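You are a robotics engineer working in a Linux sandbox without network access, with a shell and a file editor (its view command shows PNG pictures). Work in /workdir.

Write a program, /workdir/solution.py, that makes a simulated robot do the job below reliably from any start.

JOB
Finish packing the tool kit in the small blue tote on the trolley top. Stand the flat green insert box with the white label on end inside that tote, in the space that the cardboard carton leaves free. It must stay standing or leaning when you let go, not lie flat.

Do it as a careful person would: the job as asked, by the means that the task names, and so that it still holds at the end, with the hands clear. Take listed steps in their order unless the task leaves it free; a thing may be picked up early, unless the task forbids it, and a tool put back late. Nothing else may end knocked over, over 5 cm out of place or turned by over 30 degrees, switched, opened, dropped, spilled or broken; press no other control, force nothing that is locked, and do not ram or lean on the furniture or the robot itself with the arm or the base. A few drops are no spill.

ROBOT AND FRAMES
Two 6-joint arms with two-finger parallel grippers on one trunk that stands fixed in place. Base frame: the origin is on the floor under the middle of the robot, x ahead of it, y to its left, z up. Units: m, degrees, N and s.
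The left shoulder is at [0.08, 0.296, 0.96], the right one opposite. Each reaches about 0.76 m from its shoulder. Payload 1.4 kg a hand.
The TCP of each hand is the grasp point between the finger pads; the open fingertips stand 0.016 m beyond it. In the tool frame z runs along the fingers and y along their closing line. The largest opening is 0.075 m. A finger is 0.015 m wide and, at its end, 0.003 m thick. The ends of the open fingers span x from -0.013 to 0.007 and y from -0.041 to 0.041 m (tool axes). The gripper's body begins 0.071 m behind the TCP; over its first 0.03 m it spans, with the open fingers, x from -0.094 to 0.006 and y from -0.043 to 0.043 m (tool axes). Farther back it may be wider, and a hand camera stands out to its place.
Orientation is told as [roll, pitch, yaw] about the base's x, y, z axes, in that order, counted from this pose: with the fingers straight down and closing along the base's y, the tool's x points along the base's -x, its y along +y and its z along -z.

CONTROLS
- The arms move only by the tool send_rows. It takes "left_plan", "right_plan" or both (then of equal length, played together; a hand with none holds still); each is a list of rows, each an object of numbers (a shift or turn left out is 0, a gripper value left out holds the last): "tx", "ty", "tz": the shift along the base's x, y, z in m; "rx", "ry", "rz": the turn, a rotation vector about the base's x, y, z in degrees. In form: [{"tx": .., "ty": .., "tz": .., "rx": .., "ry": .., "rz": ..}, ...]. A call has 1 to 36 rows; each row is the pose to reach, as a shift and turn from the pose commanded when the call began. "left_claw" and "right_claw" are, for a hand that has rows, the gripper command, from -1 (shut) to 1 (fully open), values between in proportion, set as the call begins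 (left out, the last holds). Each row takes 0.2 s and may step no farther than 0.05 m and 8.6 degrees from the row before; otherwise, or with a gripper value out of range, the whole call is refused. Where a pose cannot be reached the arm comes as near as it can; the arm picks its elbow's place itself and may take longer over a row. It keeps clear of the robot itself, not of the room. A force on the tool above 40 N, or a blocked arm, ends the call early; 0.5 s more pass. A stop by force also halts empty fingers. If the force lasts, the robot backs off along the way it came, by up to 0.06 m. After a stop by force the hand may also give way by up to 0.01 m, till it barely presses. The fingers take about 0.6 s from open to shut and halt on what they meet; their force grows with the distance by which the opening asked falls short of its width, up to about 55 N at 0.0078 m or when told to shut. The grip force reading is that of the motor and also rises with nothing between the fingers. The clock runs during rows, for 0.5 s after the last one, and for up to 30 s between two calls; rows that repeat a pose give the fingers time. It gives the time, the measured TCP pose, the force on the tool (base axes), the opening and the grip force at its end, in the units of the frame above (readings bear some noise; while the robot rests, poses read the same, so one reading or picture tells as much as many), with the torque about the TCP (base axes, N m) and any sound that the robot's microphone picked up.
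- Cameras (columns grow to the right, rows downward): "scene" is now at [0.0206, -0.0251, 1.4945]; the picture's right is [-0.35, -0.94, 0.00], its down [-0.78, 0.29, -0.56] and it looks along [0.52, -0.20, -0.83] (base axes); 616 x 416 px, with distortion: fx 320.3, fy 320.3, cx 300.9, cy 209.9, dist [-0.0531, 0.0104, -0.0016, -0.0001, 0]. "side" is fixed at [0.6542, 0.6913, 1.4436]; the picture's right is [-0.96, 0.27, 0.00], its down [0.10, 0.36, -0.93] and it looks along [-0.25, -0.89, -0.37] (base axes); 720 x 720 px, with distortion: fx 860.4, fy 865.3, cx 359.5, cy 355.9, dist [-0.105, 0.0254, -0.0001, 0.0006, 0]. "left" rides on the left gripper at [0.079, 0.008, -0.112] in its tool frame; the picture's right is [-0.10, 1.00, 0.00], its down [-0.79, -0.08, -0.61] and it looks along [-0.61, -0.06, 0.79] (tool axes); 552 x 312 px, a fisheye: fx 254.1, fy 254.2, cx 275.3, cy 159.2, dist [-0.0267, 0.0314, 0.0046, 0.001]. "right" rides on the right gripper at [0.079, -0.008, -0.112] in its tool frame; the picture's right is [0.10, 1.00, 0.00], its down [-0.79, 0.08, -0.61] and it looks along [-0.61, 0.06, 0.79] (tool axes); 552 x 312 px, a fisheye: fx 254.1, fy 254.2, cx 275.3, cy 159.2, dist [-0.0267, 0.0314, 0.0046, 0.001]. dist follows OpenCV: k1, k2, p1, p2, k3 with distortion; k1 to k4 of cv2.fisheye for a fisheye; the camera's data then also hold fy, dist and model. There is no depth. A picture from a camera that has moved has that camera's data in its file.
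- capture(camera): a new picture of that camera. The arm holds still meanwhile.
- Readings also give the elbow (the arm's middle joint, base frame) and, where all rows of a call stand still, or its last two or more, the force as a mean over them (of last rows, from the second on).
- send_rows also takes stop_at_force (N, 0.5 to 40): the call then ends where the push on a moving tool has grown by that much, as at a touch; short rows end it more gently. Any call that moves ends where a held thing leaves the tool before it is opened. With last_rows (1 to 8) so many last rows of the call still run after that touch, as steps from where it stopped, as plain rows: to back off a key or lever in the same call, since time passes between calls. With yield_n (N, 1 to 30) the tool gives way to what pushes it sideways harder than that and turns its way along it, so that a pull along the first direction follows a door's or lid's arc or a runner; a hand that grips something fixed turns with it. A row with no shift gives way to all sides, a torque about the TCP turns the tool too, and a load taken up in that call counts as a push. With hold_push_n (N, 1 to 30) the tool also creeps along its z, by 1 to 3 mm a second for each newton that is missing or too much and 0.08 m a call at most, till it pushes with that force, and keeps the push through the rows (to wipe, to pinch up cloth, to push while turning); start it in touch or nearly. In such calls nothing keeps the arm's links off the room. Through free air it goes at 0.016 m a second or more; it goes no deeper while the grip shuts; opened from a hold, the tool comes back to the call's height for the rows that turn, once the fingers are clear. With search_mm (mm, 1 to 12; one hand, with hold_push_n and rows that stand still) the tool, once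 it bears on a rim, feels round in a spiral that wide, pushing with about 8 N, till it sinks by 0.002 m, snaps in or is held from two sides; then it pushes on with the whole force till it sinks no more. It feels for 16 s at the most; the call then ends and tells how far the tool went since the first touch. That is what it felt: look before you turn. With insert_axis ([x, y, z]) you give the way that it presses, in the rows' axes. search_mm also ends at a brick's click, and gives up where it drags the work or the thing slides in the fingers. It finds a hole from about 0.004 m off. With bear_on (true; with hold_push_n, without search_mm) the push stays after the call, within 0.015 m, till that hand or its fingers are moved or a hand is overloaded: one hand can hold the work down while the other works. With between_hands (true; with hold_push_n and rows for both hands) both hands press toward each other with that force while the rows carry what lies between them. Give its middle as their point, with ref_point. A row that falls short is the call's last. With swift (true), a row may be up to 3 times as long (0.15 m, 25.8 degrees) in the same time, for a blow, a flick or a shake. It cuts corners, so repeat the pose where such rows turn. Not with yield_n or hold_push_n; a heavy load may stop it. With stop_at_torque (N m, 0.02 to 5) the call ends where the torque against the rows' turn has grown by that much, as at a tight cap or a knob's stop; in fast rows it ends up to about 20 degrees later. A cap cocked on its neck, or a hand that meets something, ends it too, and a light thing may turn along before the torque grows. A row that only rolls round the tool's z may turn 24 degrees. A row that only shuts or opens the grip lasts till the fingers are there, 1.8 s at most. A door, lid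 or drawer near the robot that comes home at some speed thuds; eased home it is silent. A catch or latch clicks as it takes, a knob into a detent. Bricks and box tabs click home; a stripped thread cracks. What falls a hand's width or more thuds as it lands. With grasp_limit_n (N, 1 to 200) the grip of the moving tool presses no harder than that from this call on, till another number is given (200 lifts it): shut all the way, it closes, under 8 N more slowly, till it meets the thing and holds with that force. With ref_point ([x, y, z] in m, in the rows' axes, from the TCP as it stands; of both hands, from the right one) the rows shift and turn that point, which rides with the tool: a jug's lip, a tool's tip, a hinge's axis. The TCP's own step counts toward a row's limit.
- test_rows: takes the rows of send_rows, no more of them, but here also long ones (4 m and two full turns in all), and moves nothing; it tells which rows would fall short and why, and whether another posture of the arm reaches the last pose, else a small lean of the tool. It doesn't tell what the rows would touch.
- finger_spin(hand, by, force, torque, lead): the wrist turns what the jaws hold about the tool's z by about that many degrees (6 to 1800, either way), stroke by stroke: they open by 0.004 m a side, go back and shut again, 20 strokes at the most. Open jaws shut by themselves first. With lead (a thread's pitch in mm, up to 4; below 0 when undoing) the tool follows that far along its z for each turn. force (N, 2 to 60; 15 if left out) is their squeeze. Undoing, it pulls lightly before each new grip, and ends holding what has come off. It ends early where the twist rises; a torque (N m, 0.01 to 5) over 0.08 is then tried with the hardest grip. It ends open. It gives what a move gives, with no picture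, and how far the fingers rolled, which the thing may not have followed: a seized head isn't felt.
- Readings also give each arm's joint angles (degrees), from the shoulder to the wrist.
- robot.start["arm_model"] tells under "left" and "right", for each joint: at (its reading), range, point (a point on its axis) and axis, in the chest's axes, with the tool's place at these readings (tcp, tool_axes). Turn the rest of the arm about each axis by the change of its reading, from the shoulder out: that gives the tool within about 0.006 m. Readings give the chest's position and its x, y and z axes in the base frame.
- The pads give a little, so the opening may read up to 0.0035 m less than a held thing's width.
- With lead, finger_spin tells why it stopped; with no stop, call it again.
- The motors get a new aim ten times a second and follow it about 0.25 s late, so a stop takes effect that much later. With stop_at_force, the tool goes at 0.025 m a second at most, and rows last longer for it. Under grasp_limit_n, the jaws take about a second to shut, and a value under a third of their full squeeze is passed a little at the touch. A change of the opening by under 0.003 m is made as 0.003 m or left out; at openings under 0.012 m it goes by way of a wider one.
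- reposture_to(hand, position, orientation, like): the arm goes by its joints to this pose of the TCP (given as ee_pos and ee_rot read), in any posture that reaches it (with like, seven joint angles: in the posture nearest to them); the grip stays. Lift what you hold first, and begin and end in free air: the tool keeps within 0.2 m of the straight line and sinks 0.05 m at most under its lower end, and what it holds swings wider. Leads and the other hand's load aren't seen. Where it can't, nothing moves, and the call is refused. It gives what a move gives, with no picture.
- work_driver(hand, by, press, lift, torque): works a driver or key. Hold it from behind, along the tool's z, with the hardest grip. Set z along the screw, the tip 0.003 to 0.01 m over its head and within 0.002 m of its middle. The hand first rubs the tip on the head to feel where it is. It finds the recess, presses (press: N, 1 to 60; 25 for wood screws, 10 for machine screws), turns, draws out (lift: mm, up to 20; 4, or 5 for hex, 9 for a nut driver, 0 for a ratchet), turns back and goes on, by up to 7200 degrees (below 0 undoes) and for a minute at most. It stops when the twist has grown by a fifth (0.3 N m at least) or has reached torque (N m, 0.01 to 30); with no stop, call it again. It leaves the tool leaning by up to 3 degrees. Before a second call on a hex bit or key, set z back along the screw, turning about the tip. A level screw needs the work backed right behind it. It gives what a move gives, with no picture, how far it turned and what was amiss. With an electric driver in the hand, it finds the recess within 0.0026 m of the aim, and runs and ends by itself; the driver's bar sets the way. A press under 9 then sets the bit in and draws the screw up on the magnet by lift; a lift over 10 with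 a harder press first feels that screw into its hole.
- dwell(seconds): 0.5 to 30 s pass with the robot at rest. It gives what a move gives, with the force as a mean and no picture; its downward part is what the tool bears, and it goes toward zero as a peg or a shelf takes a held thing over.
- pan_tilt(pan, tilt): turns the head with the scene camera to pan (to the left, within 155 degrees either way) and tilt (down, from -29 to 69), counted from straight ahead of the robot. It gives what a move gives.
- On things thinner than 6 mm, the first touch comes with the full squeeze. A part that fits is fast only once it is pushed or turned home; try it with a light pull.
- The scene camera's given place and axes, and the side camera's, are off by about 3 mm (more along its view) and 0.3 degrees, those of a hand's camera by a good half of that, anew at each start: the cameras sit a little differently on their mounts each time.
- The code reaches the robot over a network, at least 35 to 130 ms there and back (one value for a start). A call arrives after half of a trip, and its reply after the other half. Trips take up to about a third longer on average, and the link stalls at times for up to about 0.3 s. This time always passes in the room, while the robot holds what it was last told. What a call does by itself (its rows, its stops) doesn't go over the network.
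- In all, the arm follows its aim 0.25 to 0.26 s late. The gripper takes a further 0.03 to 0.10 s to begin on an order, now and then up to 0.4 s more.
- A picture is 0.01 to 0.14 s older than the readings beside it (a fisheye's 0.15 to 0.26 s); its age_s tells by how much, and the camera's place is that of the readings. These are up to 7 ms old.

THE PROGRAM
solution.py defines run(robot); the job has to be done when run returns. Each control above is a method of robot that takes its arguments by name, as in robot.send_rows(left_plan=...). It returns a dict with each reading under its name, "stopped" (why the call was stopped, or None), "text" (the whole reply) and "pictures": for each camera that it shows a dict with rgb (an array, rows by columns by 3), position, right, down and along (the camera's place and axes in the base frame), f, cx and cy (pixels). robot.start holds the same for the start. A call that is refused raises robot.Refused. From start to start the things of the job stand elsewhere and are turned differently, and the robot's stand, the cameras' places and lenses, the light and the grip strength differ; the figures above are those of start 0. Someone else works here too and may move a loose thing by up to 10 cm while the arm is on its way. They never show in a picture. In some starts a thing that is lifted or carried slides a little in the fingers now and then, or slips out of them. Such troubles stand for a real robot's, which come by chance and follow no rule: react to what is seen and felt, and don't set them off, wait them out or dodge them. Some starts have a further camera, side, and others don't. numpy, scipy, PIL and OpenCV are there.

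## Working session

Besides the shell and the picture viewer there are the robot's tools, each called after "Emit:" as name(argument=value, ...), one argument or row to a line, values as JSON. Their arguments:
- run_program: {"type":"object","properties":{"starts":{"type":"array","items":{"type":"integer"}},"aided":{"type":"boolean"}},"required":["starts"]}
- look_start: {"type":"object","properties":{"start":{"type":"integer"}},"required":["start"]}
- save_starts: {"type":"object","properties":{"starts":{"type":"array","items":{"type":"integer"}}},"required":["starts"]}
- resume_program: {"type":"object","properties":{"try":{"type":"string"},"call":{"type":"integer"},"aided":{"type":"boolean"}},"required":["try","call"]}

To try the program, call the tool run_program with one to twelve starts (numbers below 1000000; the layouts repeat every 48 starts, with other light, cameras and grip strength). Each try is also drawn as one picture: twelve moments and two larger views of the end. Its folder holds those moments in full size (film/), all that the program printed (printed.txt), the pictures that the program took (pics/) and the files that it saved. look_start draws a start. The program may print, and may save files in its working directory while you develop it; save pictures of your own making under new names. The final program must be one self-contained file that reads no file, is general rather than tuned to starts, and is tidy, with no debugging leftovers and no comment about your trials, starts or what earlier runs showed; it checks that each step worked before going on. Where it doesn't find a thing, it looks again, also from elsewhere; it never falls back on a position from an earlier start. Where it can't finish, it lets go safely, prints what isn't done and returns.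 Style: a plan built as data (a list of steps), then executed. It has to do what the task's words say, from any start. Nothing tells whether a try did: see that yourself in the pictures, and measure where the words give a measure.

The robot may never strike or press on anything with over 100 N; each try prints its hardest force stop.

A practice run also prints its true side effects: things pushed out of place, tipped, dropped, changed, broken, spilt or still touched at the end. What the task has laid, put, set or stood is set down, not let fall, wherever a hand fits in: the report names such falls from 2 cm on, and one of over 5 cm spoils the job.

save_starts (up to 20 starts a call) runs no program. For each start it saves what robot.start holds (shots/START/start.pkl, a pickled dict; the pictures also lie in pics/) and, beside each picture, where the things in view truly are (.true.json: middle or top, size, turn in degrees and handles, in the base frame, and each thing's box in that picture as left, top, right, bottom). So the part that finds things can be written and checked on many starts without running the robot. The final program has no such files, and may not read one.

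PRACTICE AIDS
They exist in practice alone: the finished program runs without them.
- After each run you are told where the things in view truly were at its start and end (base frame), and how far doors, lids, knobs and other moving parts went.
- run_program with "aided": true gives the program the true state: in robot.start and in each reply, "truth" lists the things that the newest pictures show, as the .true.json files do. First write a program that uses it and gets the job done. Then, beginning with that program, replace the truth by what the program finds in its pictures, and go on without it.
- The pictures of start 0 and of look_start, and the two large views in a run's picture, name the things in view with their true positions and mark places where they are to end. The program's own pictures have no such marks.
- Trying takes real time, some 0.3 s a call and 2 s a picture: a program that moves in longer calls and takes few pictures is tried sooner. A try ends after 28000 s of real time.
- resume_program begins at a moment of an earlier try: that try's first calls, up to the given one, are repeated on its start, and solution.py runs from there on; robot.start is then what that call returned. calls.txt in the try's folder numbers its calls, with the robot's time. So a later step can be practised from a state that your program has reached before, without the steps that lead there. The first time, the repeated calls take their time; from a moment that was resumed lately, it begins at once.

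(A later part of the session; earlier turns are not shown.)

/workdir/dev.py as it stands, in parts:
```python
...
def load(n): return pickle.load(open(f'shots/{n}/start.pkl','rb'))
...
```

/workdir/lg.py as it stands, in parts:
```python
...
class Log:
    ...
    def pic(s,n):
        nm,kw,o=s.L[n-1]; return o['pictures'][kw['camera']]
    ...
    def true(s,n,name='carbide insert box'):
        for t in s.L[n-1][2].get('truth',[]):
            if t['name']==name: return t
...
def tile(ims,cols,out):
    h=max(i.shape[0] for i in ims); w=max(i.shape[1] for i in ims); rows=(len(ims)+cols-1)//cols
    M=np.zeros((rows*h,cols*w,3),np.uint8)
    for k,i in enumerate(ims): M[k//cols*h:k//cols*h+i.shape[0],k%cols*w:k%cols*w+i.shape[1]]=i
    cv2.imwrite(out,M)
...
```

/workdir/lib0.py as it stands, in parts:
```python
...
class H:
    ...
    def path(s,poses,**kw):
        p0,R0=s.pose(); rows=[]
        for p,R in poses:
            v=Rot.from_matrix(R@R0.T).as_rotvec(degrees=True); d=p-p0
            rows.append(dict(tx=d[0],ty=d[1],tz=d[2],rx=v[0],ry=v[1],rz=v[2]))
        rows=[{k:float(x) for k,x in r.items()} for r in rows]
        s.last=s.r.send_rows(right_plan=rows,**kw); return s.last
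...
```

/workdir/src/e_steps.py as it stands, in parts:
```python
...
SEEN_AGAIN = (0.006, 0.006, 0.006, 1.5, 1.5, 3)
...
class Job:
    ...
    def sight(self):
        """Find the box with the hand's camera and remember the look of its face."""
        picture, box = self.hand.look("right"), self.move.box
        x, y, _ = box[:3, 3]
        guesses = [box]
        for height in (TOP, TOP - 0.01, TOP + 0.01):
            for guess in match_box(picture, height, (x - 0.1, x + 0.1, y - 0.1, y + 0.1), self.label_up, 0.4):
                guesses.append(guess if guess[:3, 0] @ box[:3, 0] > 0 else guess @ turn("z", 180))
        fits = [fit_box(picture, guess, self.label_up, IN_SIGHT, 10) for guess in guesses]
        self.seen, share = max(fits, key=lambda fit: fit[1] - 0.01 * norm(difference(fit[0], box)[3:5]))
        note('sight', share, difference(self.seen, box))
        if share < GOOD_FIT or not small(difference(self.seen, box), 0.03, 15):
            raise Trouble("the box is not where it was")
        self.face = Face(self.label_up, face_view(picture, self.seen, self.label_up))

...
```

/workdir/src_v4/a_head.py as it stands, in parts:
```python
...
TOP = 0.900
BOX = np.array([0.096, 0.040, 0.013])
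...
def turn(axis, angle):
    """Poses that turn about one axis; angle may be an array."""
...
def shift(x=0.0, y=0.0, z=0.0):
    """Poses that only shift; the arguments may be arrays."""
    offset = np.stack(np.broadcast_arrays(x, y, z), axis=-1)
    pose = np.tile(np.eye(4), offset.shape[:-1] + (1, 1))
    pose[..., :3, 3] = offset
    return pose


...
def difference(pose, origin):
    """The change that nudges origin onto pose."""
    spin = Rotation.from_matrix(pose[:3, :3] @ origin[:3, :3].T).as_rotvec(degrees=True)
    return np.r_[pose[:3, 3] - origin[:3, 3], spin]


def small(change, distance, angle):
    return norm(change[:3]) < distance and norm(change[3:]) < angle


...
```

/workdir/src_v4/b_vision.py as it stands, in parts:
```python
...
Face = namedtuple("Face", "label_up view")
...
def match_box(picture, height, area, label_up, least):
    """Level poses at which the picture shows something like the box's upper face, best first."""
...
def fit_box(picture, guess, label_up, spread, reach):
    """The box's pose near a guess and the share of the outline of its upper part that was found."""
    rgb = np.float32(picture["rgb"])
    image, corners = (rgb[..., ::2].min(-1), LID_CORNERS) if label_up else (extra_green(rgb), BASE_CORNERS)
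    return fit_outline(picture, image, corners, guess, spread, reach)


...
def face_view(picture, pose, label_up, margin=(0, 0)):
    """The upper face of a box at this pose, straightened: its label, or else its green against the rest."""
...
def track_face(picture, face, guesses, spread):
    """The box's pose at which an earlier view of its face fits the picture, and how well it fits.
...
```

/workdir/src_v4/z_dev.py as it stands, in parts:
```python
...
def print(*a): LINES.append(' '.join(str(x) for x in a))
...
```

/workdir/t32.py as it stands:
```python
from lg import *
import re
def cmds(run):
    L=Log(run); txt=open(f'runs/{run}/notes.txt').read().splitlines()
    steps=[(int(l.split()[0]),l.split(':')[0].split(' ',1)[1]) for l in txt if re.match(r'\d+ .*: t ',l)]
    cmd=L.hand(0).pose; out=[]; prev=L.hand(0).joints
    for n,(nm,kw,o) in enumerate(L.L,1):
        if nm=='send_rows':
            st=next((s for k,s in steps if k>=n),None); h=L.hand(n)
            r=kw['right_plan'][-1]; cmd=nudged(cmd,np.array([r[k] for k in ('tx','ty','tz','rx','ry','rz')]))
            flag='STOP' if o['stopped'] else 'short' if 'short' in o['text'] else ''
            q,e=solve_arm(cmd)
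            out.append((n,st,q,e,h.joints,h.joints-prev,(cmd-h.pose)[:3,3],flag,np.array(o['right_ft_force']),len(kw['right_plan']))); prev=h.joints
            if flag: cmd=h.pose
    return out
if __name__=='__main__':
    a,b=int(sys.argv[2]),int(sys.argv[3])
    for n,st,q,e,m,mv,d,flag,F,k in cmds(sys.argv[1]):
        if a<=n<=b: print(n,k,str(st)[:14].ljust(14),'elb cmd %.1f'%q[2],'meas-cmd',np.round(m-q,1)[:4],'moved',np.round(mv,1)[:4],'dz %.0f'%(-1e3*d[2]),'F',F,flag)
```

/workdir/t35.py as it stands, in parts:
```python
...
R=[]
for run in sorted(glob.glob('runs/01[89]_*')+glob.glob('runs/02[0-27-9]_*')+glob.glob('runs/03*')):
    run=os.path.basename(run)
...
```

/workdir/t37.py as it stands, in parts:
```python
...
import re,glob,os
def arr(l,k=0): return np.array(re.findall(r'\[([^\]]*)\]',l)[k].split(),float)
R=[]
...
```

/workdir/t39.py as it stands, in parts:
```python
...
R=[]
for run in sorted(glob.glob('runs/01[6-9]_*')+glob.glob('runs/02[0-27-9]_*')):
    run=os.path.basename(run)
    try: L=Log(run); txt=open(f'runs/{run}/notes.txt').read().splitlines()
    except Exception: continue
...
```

Emit:
run_program(
  starts=[23,71,119,215,263,311,65,113,353,107,251,359],
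  aided=true,
)

```text
start 23: the program ran to its end; ended at 134 s after 98 calls; force stops 0; side effects: none; picture: runs/028_start23/film.png
truly, at the start (base frame, m): carbide insert box middle [0.693, -0.316, 0.906], turned 60.0 degrees; small parts tote middle [0.6, -0.031, 0.95], turned -90.0 degrees; circlips carton middle [0.6, -0.086, 0.925], turned -90.0 degrees; ring gauge middle [0.5, 0.335, 0.528], turned -90.0 degrees; steel bush middle [0.55, -0.255, 0.54], turned -90.0 degrees; hand tap middle [0.479, -0.148, 0.526], turned 60.0 degrees; flange nut middle [0.48, 0.135, 0.528], turned -90.0 degrees
truly, at the end (base frame, m): carbide insert box middle [0.645, 0.0, 0.953], turned -180.0 degrees; small parts tote middle [0.6, -0.031, 0.95], turned -90.0 degrees; ring gauge middle [0.5, 0.335, 0.528], turned -90.0 degrees; flange nut middle [0.48, 0.135, 0.528], turned -90.0 degrees
drag !bear_on_the_lid: hook carry stand The job is done

start 71: the program ran to its end; ended at 122 s after 89 calls; force stops 0; side effects: none; picture: runs/028_start71/film.png
truly, at the start (base frame, m): carbide insert box middle [0.693, -0.316, 0.906], turned 60.0 degrees; small parts tote middle [0.6, -0.031, 0.95], turned -90.0 degrees; circlips carton middle [0.6, -0.086, 0.925], turned -90.0 degrees; ring gauge middle [0.5, 0.335, 0.528], turned -90.0 degrees; steel bush middle [0.55, -0.255, 0.54], turned -90.0 degrees; hand tap middle [0.479, -0.148, 0.526], turned 60.0 degrees; flange nut middle [0.48, 0.135, 0.528], turned -90.0 degrees
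truly, at the end (base frame, m): carbide insert box middle [0.645, 0.008, 0.953], turned -178.0 degrees; small parts tote middle [0.6, -0.031, 0.95], turned -90.0 degrees; ring gauge middle [0.5, 0.335, 0.528], turned -90.0 degrees; flange nut middle [0.48, 0.135, 0.528], turned -90.0 degrees
drag !bear_on_the_lid: hook carry stand The job is done

start 119: the program ran to its end; ended at 263 s after 209 calls; force stops 0; side effects: none; picture: runs/028_start119/film.png
truly, at the start (base frame, m): carbide insert box middle [0.693, -0.316, 0.906], turned 60.0 degrees; small parts tote middle [0.6, -0.031, 0.95], turned -90.0 degrees; circlips carton middle [0.6, -0.086, 0.925], turned -90.0 degrees; ring gauge middle [0.5, 0.335, 0.528], turned -90.0 degrees; steel bush middle [0.55, -0.255, 0.54], turned -90.0 degrees; hand tap middle [0.479, -0.148, 0.526], turned 60.0 degrees; flange nut middle [0.48, 0.135, 0.528], turned -90.0 degrees
truly, at the end (base frame, m): carbide insert box middle [0.644, 0.0, 0.953], turned -177.0 degrees; small parts tote middle [0.6, -0.031, 0.95], turned -90.0 degrees; ring gauge middle [0.5, 0.335, 0.528], turned -90.0 degrees; flange nut middle [0.48, 0.135, 0.528], turned -90.0 degrees
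drag !bear_on_the_lid: hook drag !bear_on_the_lid: hook !reach_down_behin drag !close_in_on_it:_ hook drag carry stand The job is done

start 215: the program ran to its end; ended at 166 s after 122 calls; force stops 0; side effects: none; picture: runs/028_start215/film.png
truly, at the start (base frame, m): carbide insert box middle [0.693, -0.316, 0.906], turned 60.0 degrees; small parts tote middle [0.6, -0.031, 0.95], turned -90.0 degrees; circlips carton middle [0.6, -0.086, 0.925], turned -90.0 degrees; ring gauge middle [0.5, 0.335, 0.528], turned -90.0 degrees; steel bush middle [0.55, -0.255, 0.54], turned -90.0 degrees; hand tap middle [0.479, -0.148, 0.526], turned 60.0 degrees; flange nut middle [0.48, 0.135, 0.528], turned -90.0 degrees
truly, at the end (base frame, m): carbide insert box middle [0.646, 0.016, 0.953], turned -179.0 degrees; small parts tote middle [0.6, -0.031, 0.95], turned -90.0 degrees; ring gauge middle [0.5, 0.335, 0.528], turned -90.0 degrees; flange nut middle [0.48, 0.135, 0.528], turned -90.0 degrees
drag !bear_on_the_lid: carry !bring_the_finger drag !find_it_with_the hook carry stand The job is done

start 263: the program ran to its end; ended at 417 s after 319 calls; force stops 0; side effects: none; picture: runs/028_start263/film.png
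truly, at the start (base frame, m): carbide insert box middle [0.693, -0.316, 0.906], turned 60.0 degrees; small parts tote middle [0.6, -0.031, 0.95], turned -90.0 degrees; circlips carton middle [0.6, -0.086, 0.925], turned -90.0 degrees; ring gauge middle [0.5, 0.335, 0.528], turned -90.0 degrees; steel bush middle [0.55, -0.255, 0.54], turned -90.0 degrees; hand tap middle [0.479, -0.148, 0.526], turned 60.0 degrees; flange nut middle [0.48, 0.135, 0.528], turned -90.0 degrees
truly, at the end (base frame, m): carbide insert box middle [0.651, 0.022, 0.953], turned -1.0 degrees; small parts tote middle [0.6, -0.03, 0.95], turned -90.0 degrees; ring gauge middle [0.5, 0.335, 0.528], turned -90.0 degrees; flange nut middle [0.48, 0.135, 0.528], turned -90.0 degrees
truly, parts that move: bar lathe gauge right needle turns from 0 (shut) to 270 (open) degrees: -0 at the start, -0 to -0 on the way, -0 at the end
drag hook drag !bear_on_the_lid: hook !close_in_on_it:_ drag !bear_on_the_lid: hook !close_in_on_it:_ drag !close_in_on_it:_ hook !reach_down_behin drag !bear_on_the_lid: hook !close_in_on_it:_ drag drag !bear_on_the_lid: drag hook carry stand The job is done

start 311: the program ran to its end; ended at 301 s after 229 calls; force stops 0; side effects: none; picture: runs/028_start311/film.png
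truly, at the start (base frame, m): carbide insert box middle [0.693, -0.316, 0.906], turned 60.0 degrees; small parts tote middle [0.6, -0.031, 0.95], turned -90.0 degrees; circlips carton middle [0.6, -0.086, 0.925], turned -90.0 degrees; ring gauge middle [0.5, 0.335, 0.528], turned -90.0 degrees; steel bush middle [0.55, -0.255, 0.54], turned -90.0 degrees; hand tap middle [0.479, -0.148, 0.526], turned 60.0 degrees; flange nut middle [0.48, 0.135, 0.528], turned -90.0 degrees
truly, at the end (base frame, m): carbide insert box middle [0.648, 0.012, 0.953], turned -179.0 degrees; small parts tote middle [0.601, -0.031, 0.95], turned -90.0 degrees; ring gauge middle [0.5, 0.335, 0.528], turned -90.0 degrees; flange nut middle [0.48, 0.135, 0.528], turned -90.0 degrees
drag !bear_on_the_lid: hook drag !bear_on_the_lid: hook !close_in_on_it:_ drag !bear_on_the_lid: hook !find_it_with_the drag hook carry carry stand The job is done

start 65: the program ran to its end; ended at 201 s after 151 calls; force stops 0; side effects: none; picture: runs/028_start65/film.png
truly, at the start (base frame, m): carbide insert box middle [0.668, -0.201, 0.906], turned 115.0 degrees; small parts tote middle [0.55, -0.031, 0.95], turned -90.0 degrees; circlips carton middle [0.55, -0.086, 0.925], turned -90.0 degrees; hand tap middle [0.429, -0.148, 0.526], turned 60.0 degrees; ring gauge middle [0.45, 0.335, 0.528], turned -90.0 degrees; flange nut middle [0.43, 0.135, 0.528], turned -90.0 degrees; steel bush middle [0.5, -0.255, 0.54], turned -90.0 degrees; hand tap middle [0.498, 0.203, 0.524], turned 40.0 degrees
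truly, at the end (base frame, m): carbide insert box middle [0.597, 0.018, 0.953], turned -179.0 degrees; small parts tote middle [0.55, -0.031, 0.95], turned -90.0 degrees; ring gauge middle [0.45, 0.335, 0.528], turned -90.0 degrees; flange nut middle [0.43, 0.135, 0.528], turned -90.0 degrees; hand tap middle [0.498, 0.203, 0.524], turned 40.0 degrees; circlips carton middle [0.55, -0.086, 0.925], turned -90.0 degrees
drag !bear_on_the_lid: drag !bear_on_the_lid: drag !bear_on_the_lid: hook carry stand SLIP !tip_it_upright_o stand The job is done

start 113: the program ran to its end; ended at 121 s after 88 calls; force stops 0; side effects: none; picture: runs/028_start113/film.png
truly, at the start (base frame, m): carbide insert box middle [0.668, -0.201, 0.906], turned 115.0 degrees; small parts tote middle [0.55, -0.031, 0.95], turned -90.0 degrees; circlips carton middle [0.55, -0.086, 0.925], turned -90.0 degrees; hand tap middle [0.429, -0.148, 0.526], turned 60.0 degrees; ring gauge middle [0.45, 0.335, 0.528], turned -90.0 degrees; flange nut middle [0.43, 0.135, 0.528], turned -90.0 degrees; steel bush middle [0.5, -0.255, 0.54], turned -90.0 degrees; hand tap middle [0.498, 0.203, 0.524], turned 40.0 degrees
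truly, at the end (base frame, m): carbide insert box middle [0.596, 0.017, 0.953], turned 2.0 degrees; small parts tote middle [0.55, -0.031, 0.95], turned -90.0 degrees; ring gauge middle [0.45, 0.335, 0.528], turned -90.0 degrees; flange nut middle [0.43, 0.135, 0.528], turned -90.0 degrees; hand tap middle [0.498, 0.203, 0.524], turned 40.0 degrees; circlips carton middle [0.55, -0.086, 0.925], turned -90.0 degrees
drag !bear_on_the_lid: hook carry stand The job is done

start 353: the program ran to its end; ended at 133 s after 93 calls; force stops 0; side effects: none; picture: runs/028_start353/film.png
truly, at the start (base frame, m): carbide insert box middle [0.668, -0.201, 0.906], turned 115.0 degrees; small parts tote middle [0.55, -0.031, 0.95], turned -90.0 degrees; circlips carton middle [0.55, -0.086, 0.925], turned -90.0 degrees; hand tap middle [0.429, -0.148, 0.526], turned 60.0 degrees; ring gauge middle [0.45, 0.335, 0.528], turned -90.0 degrees; flange nut middle [0.43, 0.135, 0.528], turned -90.0 degrees; steel bush middle [0.5, -0.255, 0.54], turned -90.0 degrees; hand tap middle [0.498, 0.203, 0.524], turned 40.0 degrees
truly, at the end (base frame, m): carbide insert box middle [0.595, 0.015, 0.953], turned 1.0 degrees; small parts tote middle [0.55, -0.031, 0.95], turned -90.0 degrees; ring gauge middle [0.45, 0.335, 0.528], turned -90.0 degrees; flange nut middle [0.43, 0.135, 0.528], turned -90.0 degrees; hand tap middle [0.498, 0.203, 0.524], turned 40.0 degrees; circlips carton middle [0.55, -0.086, 0.925], turned -90.0 degrees
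drag !close_in_on_it:_ hook carry stand SLIP !tip_it_upright_o stand The job is done

start 107: the program ran to its end; ended at 213 s after 156 calls; force stops 0; side effects: none; picture: runs/028_start107/film.png
truly, at the start (base frame, m): carbide insert box middle [0.528, -0.18, 0.906], turned -178.0 degrees; small parts tote middle [0.5, -0.031, 0.95], turned -90.0 degrees; circlips carton middle [0.5, -0.086, 0.925], turned -90.0 degrees; twist drill middle [0.806, -0.185, 0.94], turned -104.0 degrees; gauge case middle [0.8, -0.15, 0.917], turned -90.0 degrees
truly, at the end (base frame, m): carbide insert box middle [0.547, 0.013, 0.953], turned -2.0 degrees; small parts tote middle [0.501, -0.031, 0.95], turned -90.0 degrees; circlips carton middle [0.501, -0.086, 0.925], turned -90.0 degrees
drag !close_in_on_it:_ carry !bring_the_finger carry !bring_the_finger drag drag drag carry stand The job is done

start 251: the program ran to its end; ended at 100 s after 72 calls; force stops 0; side effects: none; picture: runs/028_start251/film.png
truly, at the start (base frame, m): carbide insert box middle [0.528, -0.18, 0.906], turned -178.0 degrees; small parts tote middle [0.5, -0.031, 0.95], turned -90.0 degrees; circlips carton middle [0.5, -0.086, 0.925], turned -90.0 degrees; twist drill middle [0.806, -0.185, 0.94], turned -104.0 degrees; gauge case middle [0.8, -0.15, 0.917], turned -90.0 degrees
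truly, at the end (base frame, m): carbide insert box middle [0.542, 0.004, 0.952], turned 0.0 degrees; small parts tote middle [0.5, -0.031, 0.95], turned -90.0 degrees; circlips carton middle [0.5, -0.086, 0.925], turned -90.0 degrees
drag carry stand The job is done

start 359: the program ran to its end; ended at 322 s after 238 calls; force stops 0; side effects: none; picture: runs/028_start359/film.png
truly, at the start (base frame, m): carbide insert box middle [0.693, -0.316, 0.906], turned 60.0 degrees; small parts tote middle [0.6, -0.031, 0.95], turned -90.0 degrees; circlips carton middle [0.6, -0.086, 0.925], turned -90.0 degrees; ring gauge middle [0.5, 0.335, 0.528], turned -90.0 degrees; steel bush middle [0.55, -0.255, 0.54], turned -90.0 degrees; hand tap middle [0.479, -0.148, 0.526], turned 60.0 degrees; flange nut middle [0.48, 0.135, 0.528], turned -90.0 degrees
truly, at the end (base frame, m): carbide insert box middle [0.645, -0.033, 0.956], turned 124.0 degrees; small parts tote middle [0.6, -0.031, 0.95], turned -90.0 degrees; ring gauge middle [0.5, 0.335, 0.528], turned -90.0 degrees; flange nut middle [0.48, 0.135, 0.528], turned -90.0 degrees
drag !close_in_on_it:_ hook !find_it_with_the drag !bear_on_the_lid: hook !find_it_with_the drag !bear_on_the_lid: hook !find_it_with_the drag !bear_on_the_lid: hook !close_in_on_it:_ drag !find_it_with_the hook !find_it_with_the drag carry SLIP !lift_it:_stopped carry stand SLIP !dip_its_foot_int The job is done
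```

```bash
cd /workdir && python t32.py 028_start23 5 24 | cut -c1-170; grep "MOVE\|Trouble\|sight\|miss\|scene\]\|pressed" runs/028_start23/notes.txt | cut -c1-190 | head -12; python t32.py 028_start113 5 24 | cut -c1-170; tail -12 runs/028_start359/notes.txt | cut -c1-200
```

```text
5 19 go over the bo elb cmd 57.0 meas-cmd [-0.2 -0.8  0.9  0.4] moved [  4.5  70.3 -27.3 -45.2] dz 2 F [-9.2  0.1 -2.3] 
7 2 close in on it elb cmd 41.7 meas-cmd [ 0.5 -1.4  2.5 -1.6] moved [ -0.6   9.1 -13.7   6.7] dz 1 F [-4.4  0.5 -2.3] 
8 1 close in on it elb cmd 40.2 meas-cmd [ 0.2 -1.1  1.  -0.7] moved [-1.   0.8 -3.   2.8] dz 5 F [-14.1   1.6  -4.3] 
9 1 close in on it elb cmd 42.3 meas-cmd [ 0.1 -0.   0.4  0. ] moved [ 0.1  0.4  1.5 -0.6] dz -2 F [-1.8  0.3 -1. ] 
10 1 close in on it elb cmd 42.8 meas-cmd [-0.   0.7 -0.4  0.8] moved [ 0.1 -0.2 -0.3  0.2] dz -7 F [-5.5  0.  -2.6] 
11 1 close in on it elb cmd 43.2 meas-cmd [-0.   1.  -0.5  0.7] moved [ 0.1 -0.2  0.3 -0.6] dz -9 F [ 8.2 -0.6  1. ] 
13 2 bring the fing elb cmd 47.1 meas-cmd [ 0.3  1.2 -1.5  1.5] moved [-0.3  0.3  2.9 -3.4] dz -7 F [ 7.4 -0.2  1.3] 
14 1 bring the fing elb cmd 48.2 meas-cmd [0.4 0.7 0.  0.5] moved [-0.2 -0.8  2.6 -2. ] dz -9 F [10.2 -0.7  1. ] 
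15 1 bring the fing elb cmd 46.6 meas-cmd [ 0.2 -0.1  0.5 -0.1] moved [-0.3 -0.2 -1.1  0.5] dz -2 F [-3.1  0.1 -1.9] 
16 1 bring the fing elb cmd 46.2 meas-cmd [ 0.1 -0.8  0.5 -0.3] moved [ 0.1  0.  -0.4  0.4] dz 6 F [-7.1 -0.4 -1. ] 
17 1 bring the fing elb cmd 46.0 meas-cmd [ 0.  -0.9  0.1 -0.3] moved [ 0.   0.7 -0.6  0.3] dz 10 F [5.  0.7 1.7] 
18 1 back off       elb cmd 47.4 meas-cmd [ 0.  -0.6  0.2  0. ] moved [ 0.   0.2  1.5 -1. ] dz 5 F [ 4.7 -0.1  1.4] 
19 1 back off       elb cmd 48.7 meas-cmd [-0.1 -0.4 -0.3 -0.9] moved [-0.1  0.1  0.8 -2.1] dz 9 F [-4.2  0.  -0.2] 
20 1 back off       elb cmd 49.9 meas-cmd [-0.1 -0.5 -0.9 -0.6] moved [ 0.  -0.1  0.6 -0.9] dz 14 F [-1.6 -0.1  3.3] 
21 1 back off       elb cmd 51.1 meas-cmd [-0.1 -0.6 -1.3 -0.8] moved [ 0.  -0.2  0.8 -1.4] dz 19 F [7.4 0.  5.5] 
22 1 back off       elb cmd 52.2 meas-cmd [-0.1 -0.8 -1.3 -2.1] moved [ 0.  -0.1  1.1 -2.4] dz 24 F [ 7.2 -0.6  4.5] 
23 1 back off       elb cmd 53.2 meas-cmd [-0.1 -0.7 -1.6 -3.1] moved [ 0.   0.1  0.7 -2.1] dz 29 F [8.3 0.2 5.2] 
24 1 back off       elb cmd 54.2 meas-cmd [-0.1 -1.  -1.7 -3.6] moved [ 0.  -0.2  0.9 -1.5] dz 33 F [ 6.7 -0.4  4.9] 
      [4 scene] ('box', [0.693, -0.316, 0.906], 60.0, 0, [0.9, 0.913]) ('tote', [0.6, -0.031], -90.0)
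   4 MOVE drag True [ 0.6965 -0.3168] 60.281 [-0.0046  0.0113  0.029 ] [ 0.2876 -0.7071 -0.646 ] [ 0.6042 -0.2786]
   6 sight 0.891 [ 0.0069 -0.0019  0.0164  2.4288  2.5138 -0.7003]
   12 miss 0.981 [0.0044 0.0069 0.0167] [ 0.0066 -0.0026  0.0172  2.3816  2.4683 -0.8098]
Trouble: could not bear on the lid: the fingers feel no box under them
      [27 scene] ('box', [0.701, -0.315, 0.906], 62.0, 0, [0.9, 0.913]) ('tote', [0.6, -0.031], -90.0)
      [32 scene] ('box', [0.666, -0.304, 0.906], 58.0, 0, [0.9, 0.913]) ('tote', [0.6, -0.031], -90.0)
   32 MOVE hook True [ 0.6697 -0.3053] 59.8 [-0.0188 -0.0335  0.015 ] [ 0.4608 -0.6086 -0.646 ] [ 0.599  -0.2346]
   34 sight 0.891 [ 0.0074 -0.006   0.013   3.6429  0.0601  2.3167]
   37 miss 0.976 [0.0032 0.0065 0.021 ] [ 0.0071 -0.0066  0.0119  3.3899 -0.8341  3.0651]
   41 pressed [ 0.6972 -0.3444  0.9336] [-5.4, 0.4, 0.5]
      [46 scene] ('box', [0.601, -0.253, 0.906], 52.0, 0, [0.9, 0.913]) ('tote', [0.6, -0.031], -90.0)
5 19 go over the bo elb cmd 50.8 meas-cmd [-0.2 -1.4  2.1 -0.8] moved [ 15.2  71.2 -31.5 -37.5] dz 2 F [ 1.7 -0.2  1. ] 
7 4 close in on it elb cmd 27.6 meas-cmd [-0.3 -1.2  0.9 -0.2] moved [  1.   16.5 -24.4  11.2] dz 6 F [-12.9  -2.2  -2.5] 
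8 1 close in on it elb cmd 31.4 meas-cmd [-0.3 -0.2  0.7 -0.2] moved [ 0.3 -0.5  3.6 -2. ] dz -1 F [-10.4  -2.5  -1.7] 
9 1 close in on it elb cmd 32.2 meas-cmd [-0.1  0.1  1.2 -0.6] moved [ 0.  -0.8  1.3 -0.8] dz -8 F [5.  0.3 1.1] 
10 1 close in on it elb cmd 31.4 meas-cmd [-0.1 -0.1  1.4 -0.7] moved [-0.1 -0.5 -0.6  0.6] dz -7 F [ 2.   0.  -0.7] 
12 2 bring the fing elb cmd 39.3 meas-cmd [ 0.   0.5  0.2 -0.1] moved [-0.2 -1.1  6.7 -5.6] dz -7 F [6.8 1.1 0.9] 
13 1 bring the fing elb cmd 39.7 meas-cmd [ 0.3  0.6  0.5 -0.3] moved [ 0.  -0.2  0.7 -0.6] dz -8 F [11.3  1.9  2.4] 
14 1 bring the fing elb cmd 39.3 meas-cmd [ 0.3  0.2  1.1 -0.9] moved [-0.2 -0.2  0.2 -0.1] dz -9 F [8.5 1.5 1.2] 
15 1 back off       elb cmd 41.0 meas-cmd [0.2 0.1 0.2 0.1] moved [-0.1 -0.4  0.8 -0.4] dz -4 F [-11.4  -0.8  -2.1] 
16 1 back off       elb cmd 42.6 meas-cmd [ 0.2  0.4 -1.3  1.2] moved [ 0.   0.   0.1 -0.3] dz 2 F [ 0.  -0.4  0.1] 
17 1 back off       elb cmd 44.1 meas-cmd [ 0.2  0.5 -2.3  1.6] moved [ 0.  -0.1  0.5 -0.9] dz 6 F [-4.  -0.2  0. ] 
18 1 back off       elb cmd 45.5 meas-cmd [ 0.2  0.6 -3.1  1.7] moved [ 0.   0.   0.6 -1.1] dz 10 F [-4.7 -0.9  0.2] 
19 1 back off       elb cmd 46.7 meas-cmd [ 0.2  0.5 -2.8 -0.1] moved [ 0.  -0.2  1.5 -3. ] dz 15 F [5.8 2.9 1.8] 
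20 1 back off       elb cmd 47.9 meas-cmd [ 0.2  0.3 -2.9 -0.9] moved [ 0.  -0.2  1.1 -2. ] dz 19 F [8.7 1.8 4.4] 
21 1 back off       elb cmd 49.1 meas-cmd [ 0.2  0.2 -2.9 -1.7] moved [ 0.  -0.1  1.2 -1.9] dz 21 F [10.2  1.8  2.5] 
22 1 back off       elb cmd 50.1 meas-cmd [ 0.1  0.1 -2.9 -2. ] moved [-0.1 -0.1  1.  -1.4] dz 24 F [9.3 3.  5.4] 
23 1 back off       elb cmd 51.1 meas-cmd [ 0.1 -0.5 -2.4 -2.4] moved [ 0.  -0.5  1.5 -1.5] dz 28 F [3.3 1.  5.5] 
   230 check tote 0.642 [ 0.0001  0.0009 -0.      0.0007 -0.0002  0.3841]
230 check the tote: t 309.8 [0.618, -0.0098, 1.1092] [1.7, -71.6, 0.1] F [2.4, 0.3, -0.3] w 0.0396 16.0 q [ 34.5  40.5  47.2  23.9 120.9  12. ]
   230 stand 270.0 0.008 [ 0.025 -0.036] 73.0
   STOP 231 stopped in row 5 (right hand): the held thing left the tool; the commanded pose is now the measured one
Trouble: could not dip its foot into the tote: stopped in row 5 (right hand): the held thing left the tool; the commanded pose is now the measured one
      [232 scene] ('box', [0.645, -0.033, 0.956], 124.0, 72, [0.905, 1.008]) ('tote', [0.6, -0.031], -90.0)
   233  False False
234 open the fingers: t 315.3 [0.6256, -0.0062, 1.0767] [4.9, -69.5, -4.2] F [0.0, 0.9, -0.1] w 0.0538 0.1 q [ 34.3  43.1  48.5  22.3 120.9  14.7]
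235 rise out of the tote: t 316.6 [0.621, -0.0093, 1.0966] [0.8, -70.9, 0.7] F [0.6, 0.0, -1.4] w 0.0538 0.1 q [ 34.4  41.3  48.1  23.  120.8  12.2]
236 move the arm out of the view: t 321.2 [0.275, -0.323, 1.1965] [0.3, -49.3, -6.3] F [1.3, 1.1, 3.5] w 0.0538 0.2 q [ -6.4 -27.2  81.4  76.5  89.7   0. ]
238 find the box and a move for it: t 321.2 [0.275, -0.323, 1.1965] [0.3, -49.3, -6.3] F [1.3, 1.1, 3.5] w 0.0538 0.2 q [ -6.4 -27.2  81.4  76.5  89.7   0. ]
The job is done: the insert box stands on end in the tote.
```

View /workdir/runs/028_start359/film.png

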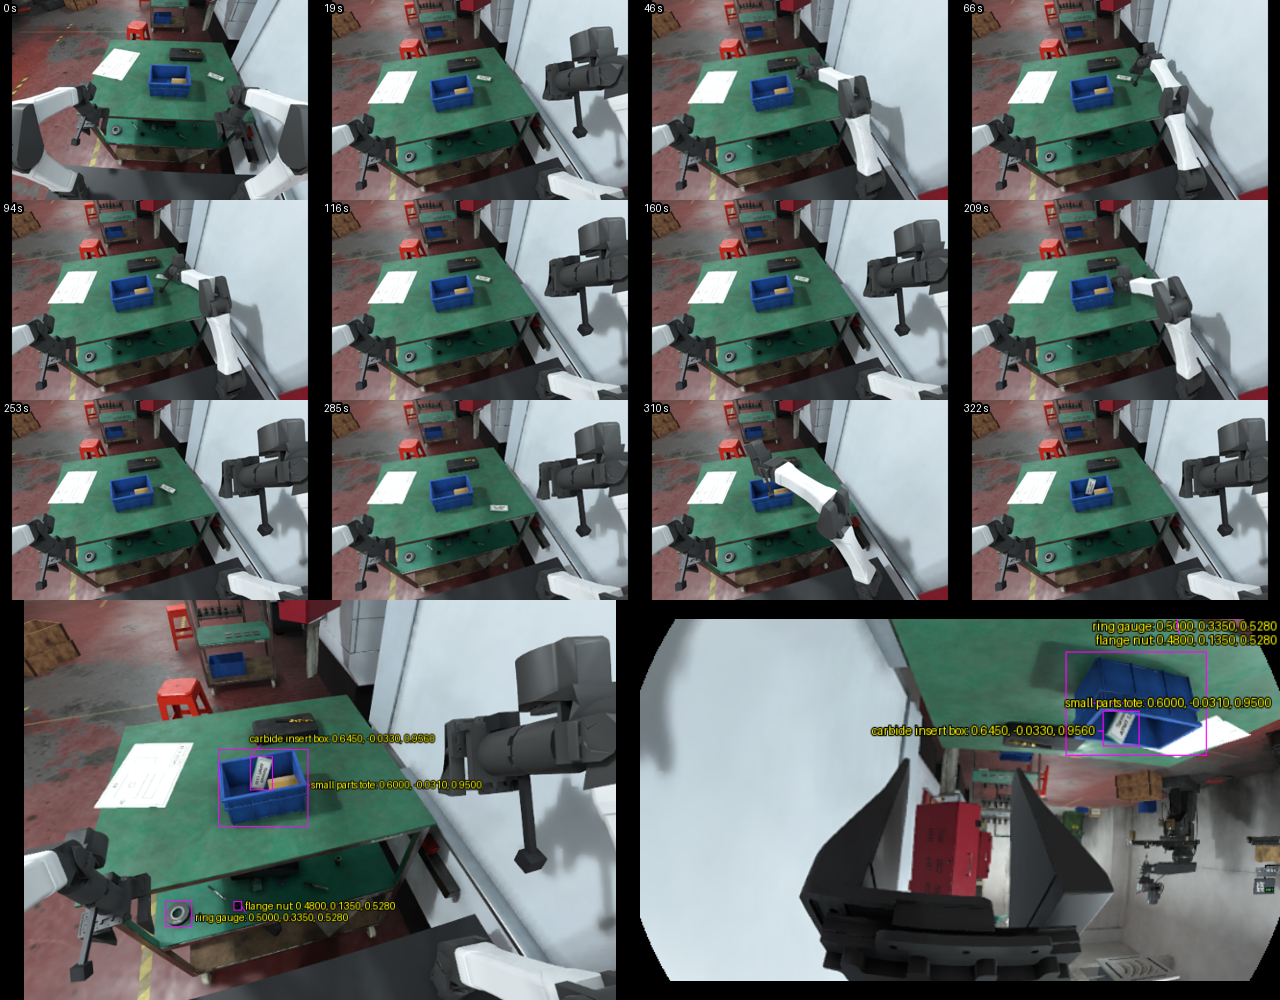

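```bash
cd /workdir && cat > t40.py <<'E'
from lg import *
import re,glob,os
ims=[]
for run in sorted(glob.glob(sys.argv[1])):
    run=os.path.basename(run); L=Log(run); txt=open(f'runs/{run}/notes.txt').read().splitlines()
    for i,l in enumerate(txt):
        if 'Trouble' in l and 'not where it was' in l:
            prev=txt[i-1]; n=int(prev.split()[0]); kind=[m for m in txt[:i] if ' MOVE ' in m][-1].split()[2]
            nxt=[m for m in txt[i:] if 'scene] (' in m or ' MOVE ' in m][0]; before=[m for m in txt[:i] if "scene] ('box" in m][-1]
            moved='scene]' in nxt and norm(np.array(eval(re.findall(r"'box', (\[.*?\])",nxt)[0]))-eval(re.findall(r"'box', (\[.*?\])",before)[0]))
            print(len(ims),run,kind,prev.strip()[:125],'moved %.3f'%moved)
            im=L.pic(n)['rgb'][...,::-1].copy(); cv2.putText(im,str(len(ims))+' '+kind+' '+prev.split()[1],(5,300),0,0.8,(0,255,255),2); ims.append(cv2.resize(im,None,fx=0.7,fy=0.7))
tile(ims[:20],4,'v_t40.png')
E
python t40.py 'runs/02[78]_*'
```

```text
0 027_start199 carry 10 miss 0.172 [-0.0044  0.0036  0.0252] [-0.0129  0.0114 -0.0141 -0.7268  3.64    1.7939] moved 0.000
1 027_start215 hook 6 sight 0.812 [ 0.052   0.0459 -0.0229  3.7849 -0.7591  2.2885] moved 0.000
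2 027_start215 hook 14 sight 0.797 [ 0.0536  0.0434 -0.0222  3.6266 -1.8285  2.2898] moved 0.000
3 027_start23 hook 6 sight 0.844 [ 0.0592  0.0477 -0.0215  3.4206 -1.289   2.6432] moved 0.000
4 027_start23 hook 34 miss 0.282 [-0.0085  0.0057  0.0208] [ 0.0093  0.0051  0.0173  0.9521  3.9924 -3.5524] moved 0.000
5 027_start23 hook 44 miss 0.434 [-0.0026  0.0055  0.0156] [ 0.0057  0.0017  0.0143  0.9116  3.7489 -3.5201] moved 0.000
6 027_start242 carry 8 miss 0.059 [-0.0035 -0.0009  0.0282] [-0.0107  0.0014 -0.0156  1.2922  3.4959  0.0785] moved 0.000
7 027_start71 hook 23 miss 0.285 [-0.0064  0.0001  0.0198] [0.0019 0.0111 0.0182 2.6435 5.2354 0.2952] moved 0.000
8 028_start107 drag 10 miss -0.035 [-0.0222 -0.0016  0.0163] [ 0.0057 -0.0011 -0.0061 -0.9479  1.872   1.4141] moved 0.000
9 028_start107 carry 26 miss 0.541 [-0.0083 -0.0013  0.0018] [ 0.0057 -0.0006 -0.0138  0.6082  2.6868  0.9306] moved 0.000
10 028_start107 carry 55 miss 0.526 [-0.0057 -0.0012  0.0037] [ 0.0135  0.0049 -0.0158  1.9416  1.8104  0.4222] moved 0.000
11 028_start119 drag 88 miss 0.315 [-0.0023  0.0022  0.019 ] [0.0063 0.0162 0.0159 1.2425 3.527  0.9222] moved 0.000
12 028_start215 drag 45 sight 0.891 [ 0.036  -0.0395 -0.0169  1.3362  0.685   0.1135] moved 0.000
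13 028_start263 hook 73 miss 0.242 [-0.0193  0.0033  0.0201] [0.0094 0.0172 0.0099 1.6154 0.9739 3.5886] moved 0.000
14 028_start263 hook 104 miss 0.293 [-0.0142  0.006   0.0173] [0.0054 0.0106 0.0138 0.9389 2.7601 3.3661] moved 0.000
15 028_start263 drag 116 miss 0.387 [-0.0163 -0.0118  0.0184] [-0.0096  0.0179  0.0184  1.4013  4.5762  2.8276] moved 0.000
16 028_start263 hook 168 miss 0.063 [-0.0121  0.0014  0.0124] [0.0031 0.0157 0.0061 1.8377 1.8366 5.3004] moved 0.000
17 028_start311 hook 71 miss 0.34 [-0.0119  0.0021  0.0155] [-0.0034  0.0047  0.018   0.8183  2.4108  2.0638] moved 0.000
18 028_start311 hook 103 sight 0.797 [ 0.0207 -0.0224 -0.0136 -0.2663  1.9919 -1.3226] moved 0.000
19 028_start353 drag 8 miss 0.199 [ 0.0148 -0.0046  0.0145] [-0.0029 -0.009   0.0035 -2.8519  6.0858 -0.2723] moved 0.097
20 028_start359 drag 8 miss 0.366 [-0.0244 -0.003   0.0191] [ 0.0086  0.0329  0.0171  1.5487  3.0219 -2.4559] moved 0.000
21 028_start359 hook 16 sight 0.875 [  0.0319  -0.0563   0.0143   0.3194   4.8544 -95.9169] moved 0.000
22 028_start359 hook 45 sight 0.844 [  0.0794  -0.03    -0.0042   4.011    3.4287 -82.5633] moved 0.000
23 028_start359 hook 80 sight 0.875 [  0.0586  -0.032   -0.021    2.6046   8.1168 -82.1424] moved 0.000
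24 028_start359 drag 123 sight 0.844 [ 0.0503  0.0107  0.0006 -4.004  -4.828  -4.7572] moved 0.000
25 028_start359 hook 131 sight 0.828 [ 0.0867  0.0589 -0.0103  3.2501  1.2387 -0.235 ] moved 0.000
```

View /workdir/v_t40.png

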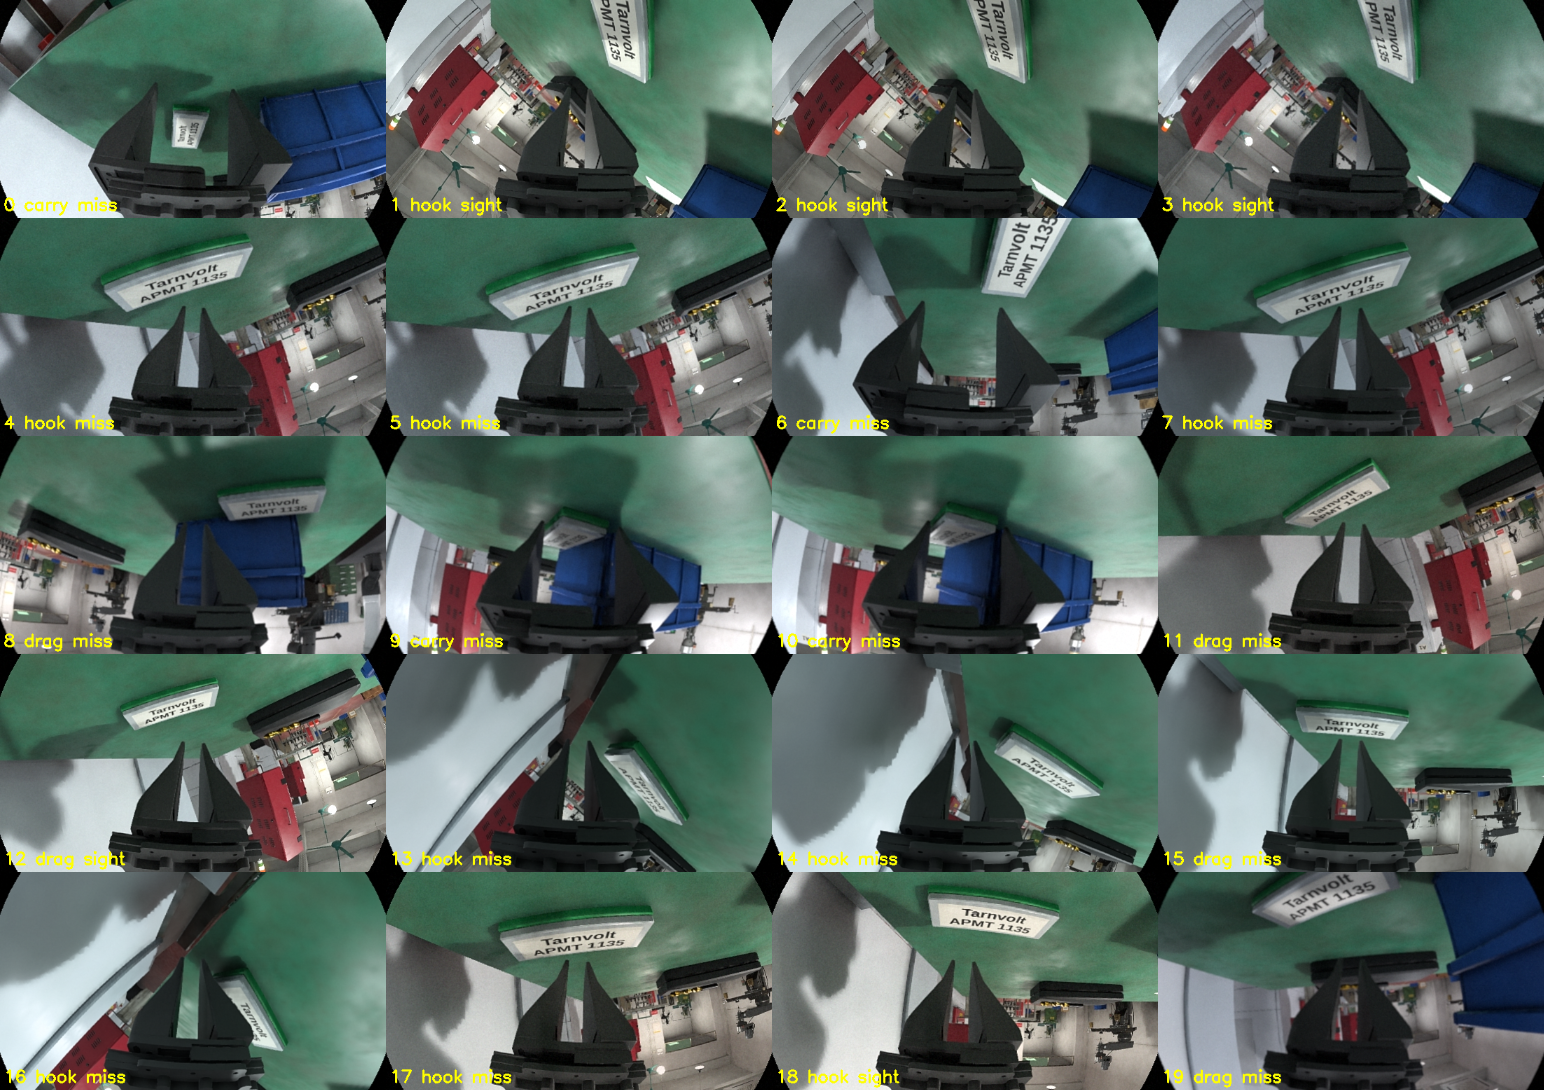

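```bash
cd /workdir && cat > t41.py <<'E'
from lg import *
import re,glob,os
S=[]
for run in sorted(glob.glob('runs/01[6-9]_*')+glob.glob('runs/02[0-247-9]_*')+glob.glob('runs/03*')):
    run=os.path.basename(run)
    try: L=Log(run); txt=open(f'runs/{run}/notes.txt').read().splitlines()
    except Exception: continue
    cur=None
    for l in txt:
        w=l.split()
        if len(w)>2 and w[1]=='MOVE':
            xy=np.array(re.findall(r'\[([^\]]*)\]',l)[0].split(),float); yaw=float(l.split(']')[1].split()[0])
            n=int(w[0]); t=L.true(n)
            cur=dict(run=run,kind=w[2],up=w[3]=='True',box=shift(*xy,TOP+BOX[2]/2)@turn('z',yaw),pics=[],n=[],true=t and t['centre'],moved=[]); S.append(cur)
        elif len(w)>2 and w[1] in('sight','miss') and cur is not None:
            n=int(w[0]); cur['pics'].append(L.pic(n)); cur['n'].append(n); t=L.true(n)
            nxt=t or next((L.true(k) for k in range(n,len(L.L)+1) if L.L[k-1][0]=='capture' and L.true(k)),None)
            cur['moved'].append(None if not(t and cur['true']) else norm(np.subtract(t['centre'],cur['true'])))
S=[s for s in S if s['pics']]
pickle.dump(S,open('/tmp/seq.pkl','wb')); print(len(S),sum(len(s['pics']) for s in S),sum(s['moved'][0] is None for s in S))
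E
python t41.py; cat > t42.py <<'E'
from lg import *
from multiprocessing import Pool
import importlib
IN_SIGHT = (0.02, 0.02, 0.008, 4, 4, 10); SEEN_AGAIN = (0.006, 0.006, 0.006, 1.5, 1.5, 3)
def sight0(picture,box,label_up):
    x, y, _ = box[:3, 3]; guesses = [box]
    for height in (TOP, TOP - 0.01, TOP + 0.01):
        for guess in match_box(picture, height, (x - 0.1, x + 0.1, y - 0.1, y + 0.1), label_up, 0.4):
            guesses.append(guess if guess[:3, 0] @ box[:3, 0] > 0 else guess @ turn("z", 180))
    fits = [fit_box(picture, guess, label_up, IN_SIGHT, 10) for guess in guesses]
    seen, share = max(fits, key=lambda fit: fit[1] - 0.01 * norm(difference(fit[0], box)[3:5]))
    return seen,share, share>=0.6 and small(difference(seen, box), 0.03, 15)
def track0(picture,face,seen):
    new,fit=track_face(picture,face,[seen],SEEN_AGAIN)
    return new,fit, fit>=0.6 and norm((new-seen)[:3,3])<0.015
exec(open('t42v.py').read())
S=pickle.load(open('/tmp/seq.pkl','rb'))
def one(k):
    s=S[k]; seen,share,ok=sight(s['pics'][0],s['box'],s['up']); out=[(ok,share,difference(seen,s['box']))]
    face=Face(s['up'],face_view(s['pics'][0],seen,s['up']))
    for p in s['pics'][1:]:
        if not ok: break
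        seen,fit,ok=track(p,face,seen); out.append((ok,fit,difference(seen,s['box'])))
    return out
if __name__=='__main__':
    sight,track=globals()[sys.argv[1]],globals()[sys.argv[2]]
    cv2.setNumThreads(1); t0=time.time()
    with Pool(2) as P: R=P.map(one,range(len(S)),4)
    pickle.dump(R,open(f'/tmp/res_{sys.argv[1]}_{sys.argv[2]}.pkl','wb')); bad=0
    for k,(s,r) in enumerate(zip(S,R)):
        mv=s['moved'][len(r)-1]; moved=mv is not None and mv>0.02
        if (not r[-1][0] and not moved) or (r[-1][0] and moved):
            bad+=1; print(k,s['run'][2:],s['kind'],s['up'],s['n'][len(r)-1],'stage',len(r)-1,'ok' if r[-1][0] else 'FAIL','%.2f'%r[-1][1],np.round(r[-1][2]*(1e3,1e3,1e3,1,1,1)),'moved',mv and round(mv,3), 'first',np.round(r[0][2][:3]*1e3))
    print('bad',bad,'of',len(S),'%.0fs'%(time.time()-t0))
E
touch t42v.py; OMP_NUM_THREADS=1 python t42.py sight0 track0
```

```text
350 970 0
52 7_start65 drag True 22 stage 1 FAIL 0.22 [  2. -10. -13.  -1.   6.  -1.] moved 0.0 first [  6.   1. -18.]
85 8_start155 carry True 13 stage 2 FAIL 0.57 [ 14.   4. -17.   0.   2.  -2.] moved 0.0 first [ -3.   0. -14.]
197 2_start209 drag True 8 stage 1 ok 0.96 [ 10.   7. -10.  -1.   3.  -2.] moved 0.049 first [ 13.   7. -15.]
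211 7_start167 hook True 33 stage 0 FAIL 0.89 [ 47. -26. -10.  -0.  -2.   1.] moved 0.0 first [ 47. -26. -10.]
225 7_start215 hook True 6 stage 0 FAIL 0.81 [ 52.  46. -23.   4.  -1.   2.] moved 0.0 first [ 52.  46. -23.]
226 7_start215 hook True 14 stage 0 FAIL 0.80 [ 53.  43. -22.   4.  -2.   2.] moved 0.0 first [ 53.  43. -22.]
235 7_start23 hook True 6 stage 0 FAIL 0.84 [ 59.  48. -21.   3.  -1.   3.] moved 0.0 first [ 59.  48. -21.]
237 7_start23 hook True 34 stage 1 FAIL 0.30 [ 9.  5. 17.  1.  4. -3.] moved 0.0 first [ 5. -6. 14.]
238 7_start23 hook True 44 stage 1 FAIL 0.44 [ 3.  2. 14.  1. -0.  1.] moved 0.0 first [ 2. -6. 12.]
255 7_start71 hook True 21 stage 0 FAIL 0.88 [ 49.  25.  -4.   1.  14. -77.] moved 0.0 first [49. 25. -4.]
260 8_start107 carry True 26 stage 2 FAIL 0.54 [  5.  -1. -14.   1.   3.   1.] moved 0.0 first [ -7.  -4. -13.]
261 8_start107 carry True 55 stage 4 FAIL 0.53 [ 15.   5. -16.   2.   2.   0.] moved 0.0 first [ -6.  -3. -14.]
275 8_start119 drag True 88 stage 1 FAIL 0.32 [ 7. 16. 16.  1.  4.  1.] moved 0.0 first [ 6.  7. 15.]
280 8_start215 drag True 6 stage 0 FAIL 0.86 [ 39. -36. -15.   1.   1.  -1.] moved 0.0 first [ 39. -36. -15.]
296 8_start263 hook True 73 stage 1 FAIL 0.24 [ 9. 17. 10.  2.  1.  3.] moved 0.0 first [13.  5.  9.]
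298 8_start263 hook True 104 stage 1 FAIL 0.30 [ 6. 11. 14.  1.  3.  3.] moved 0.0 first [6. 0. 9.]
299 8_start263 drag True 116 stage 1 FAIL 0.38 [-10.  18.  18.   2.   4.   4.] moved 0.0 first [ 6. -2. 14.]
302 8_start263 hook True 168 stage 1 FAIL 0.06 [ 3. 16.  6.  2.  2.  5.] moved 0.0 first [8. 5. 2.]
312 8_start311 hook True 71 stage 1 FAIL 0.34 [-4.  5. 18.  0.  3.  1.] moved 0.0 first [-5. -9. 14.]
326 8_start359 hook True 16 stage 0 FAIL 0.88 [ 32. -56.  14.   0.   5. -96.] moved 0.0 first [ 32. -56.  14.]
328 8_start359 hook True 45 stage 0 FAIL 0.84 [ 79. -30.  -4.   4.   3. -82.] moved 0.0 first [ 79. -30.  -4.]
330 8_start359 hook True 80 stage 0 FAIL 0.88 [ 59. -32. -21.   3.   8. -82.] moved 0.0 first [ 59. -32. -21.]
333 8_start359 drag True 123 stage 0 FAIL 0.84 [50. 11.  0. -4. -5. -5.] moved 0.0 first [50. 11.  0.]
346 8_start71 drag True 6 stage 0 FAIL 0.94 [ 63.  -2. -16.   7.   4.   6.] moved 0.0 first [ 63.  -2. -16.]
bad 24 of 350 108s
```

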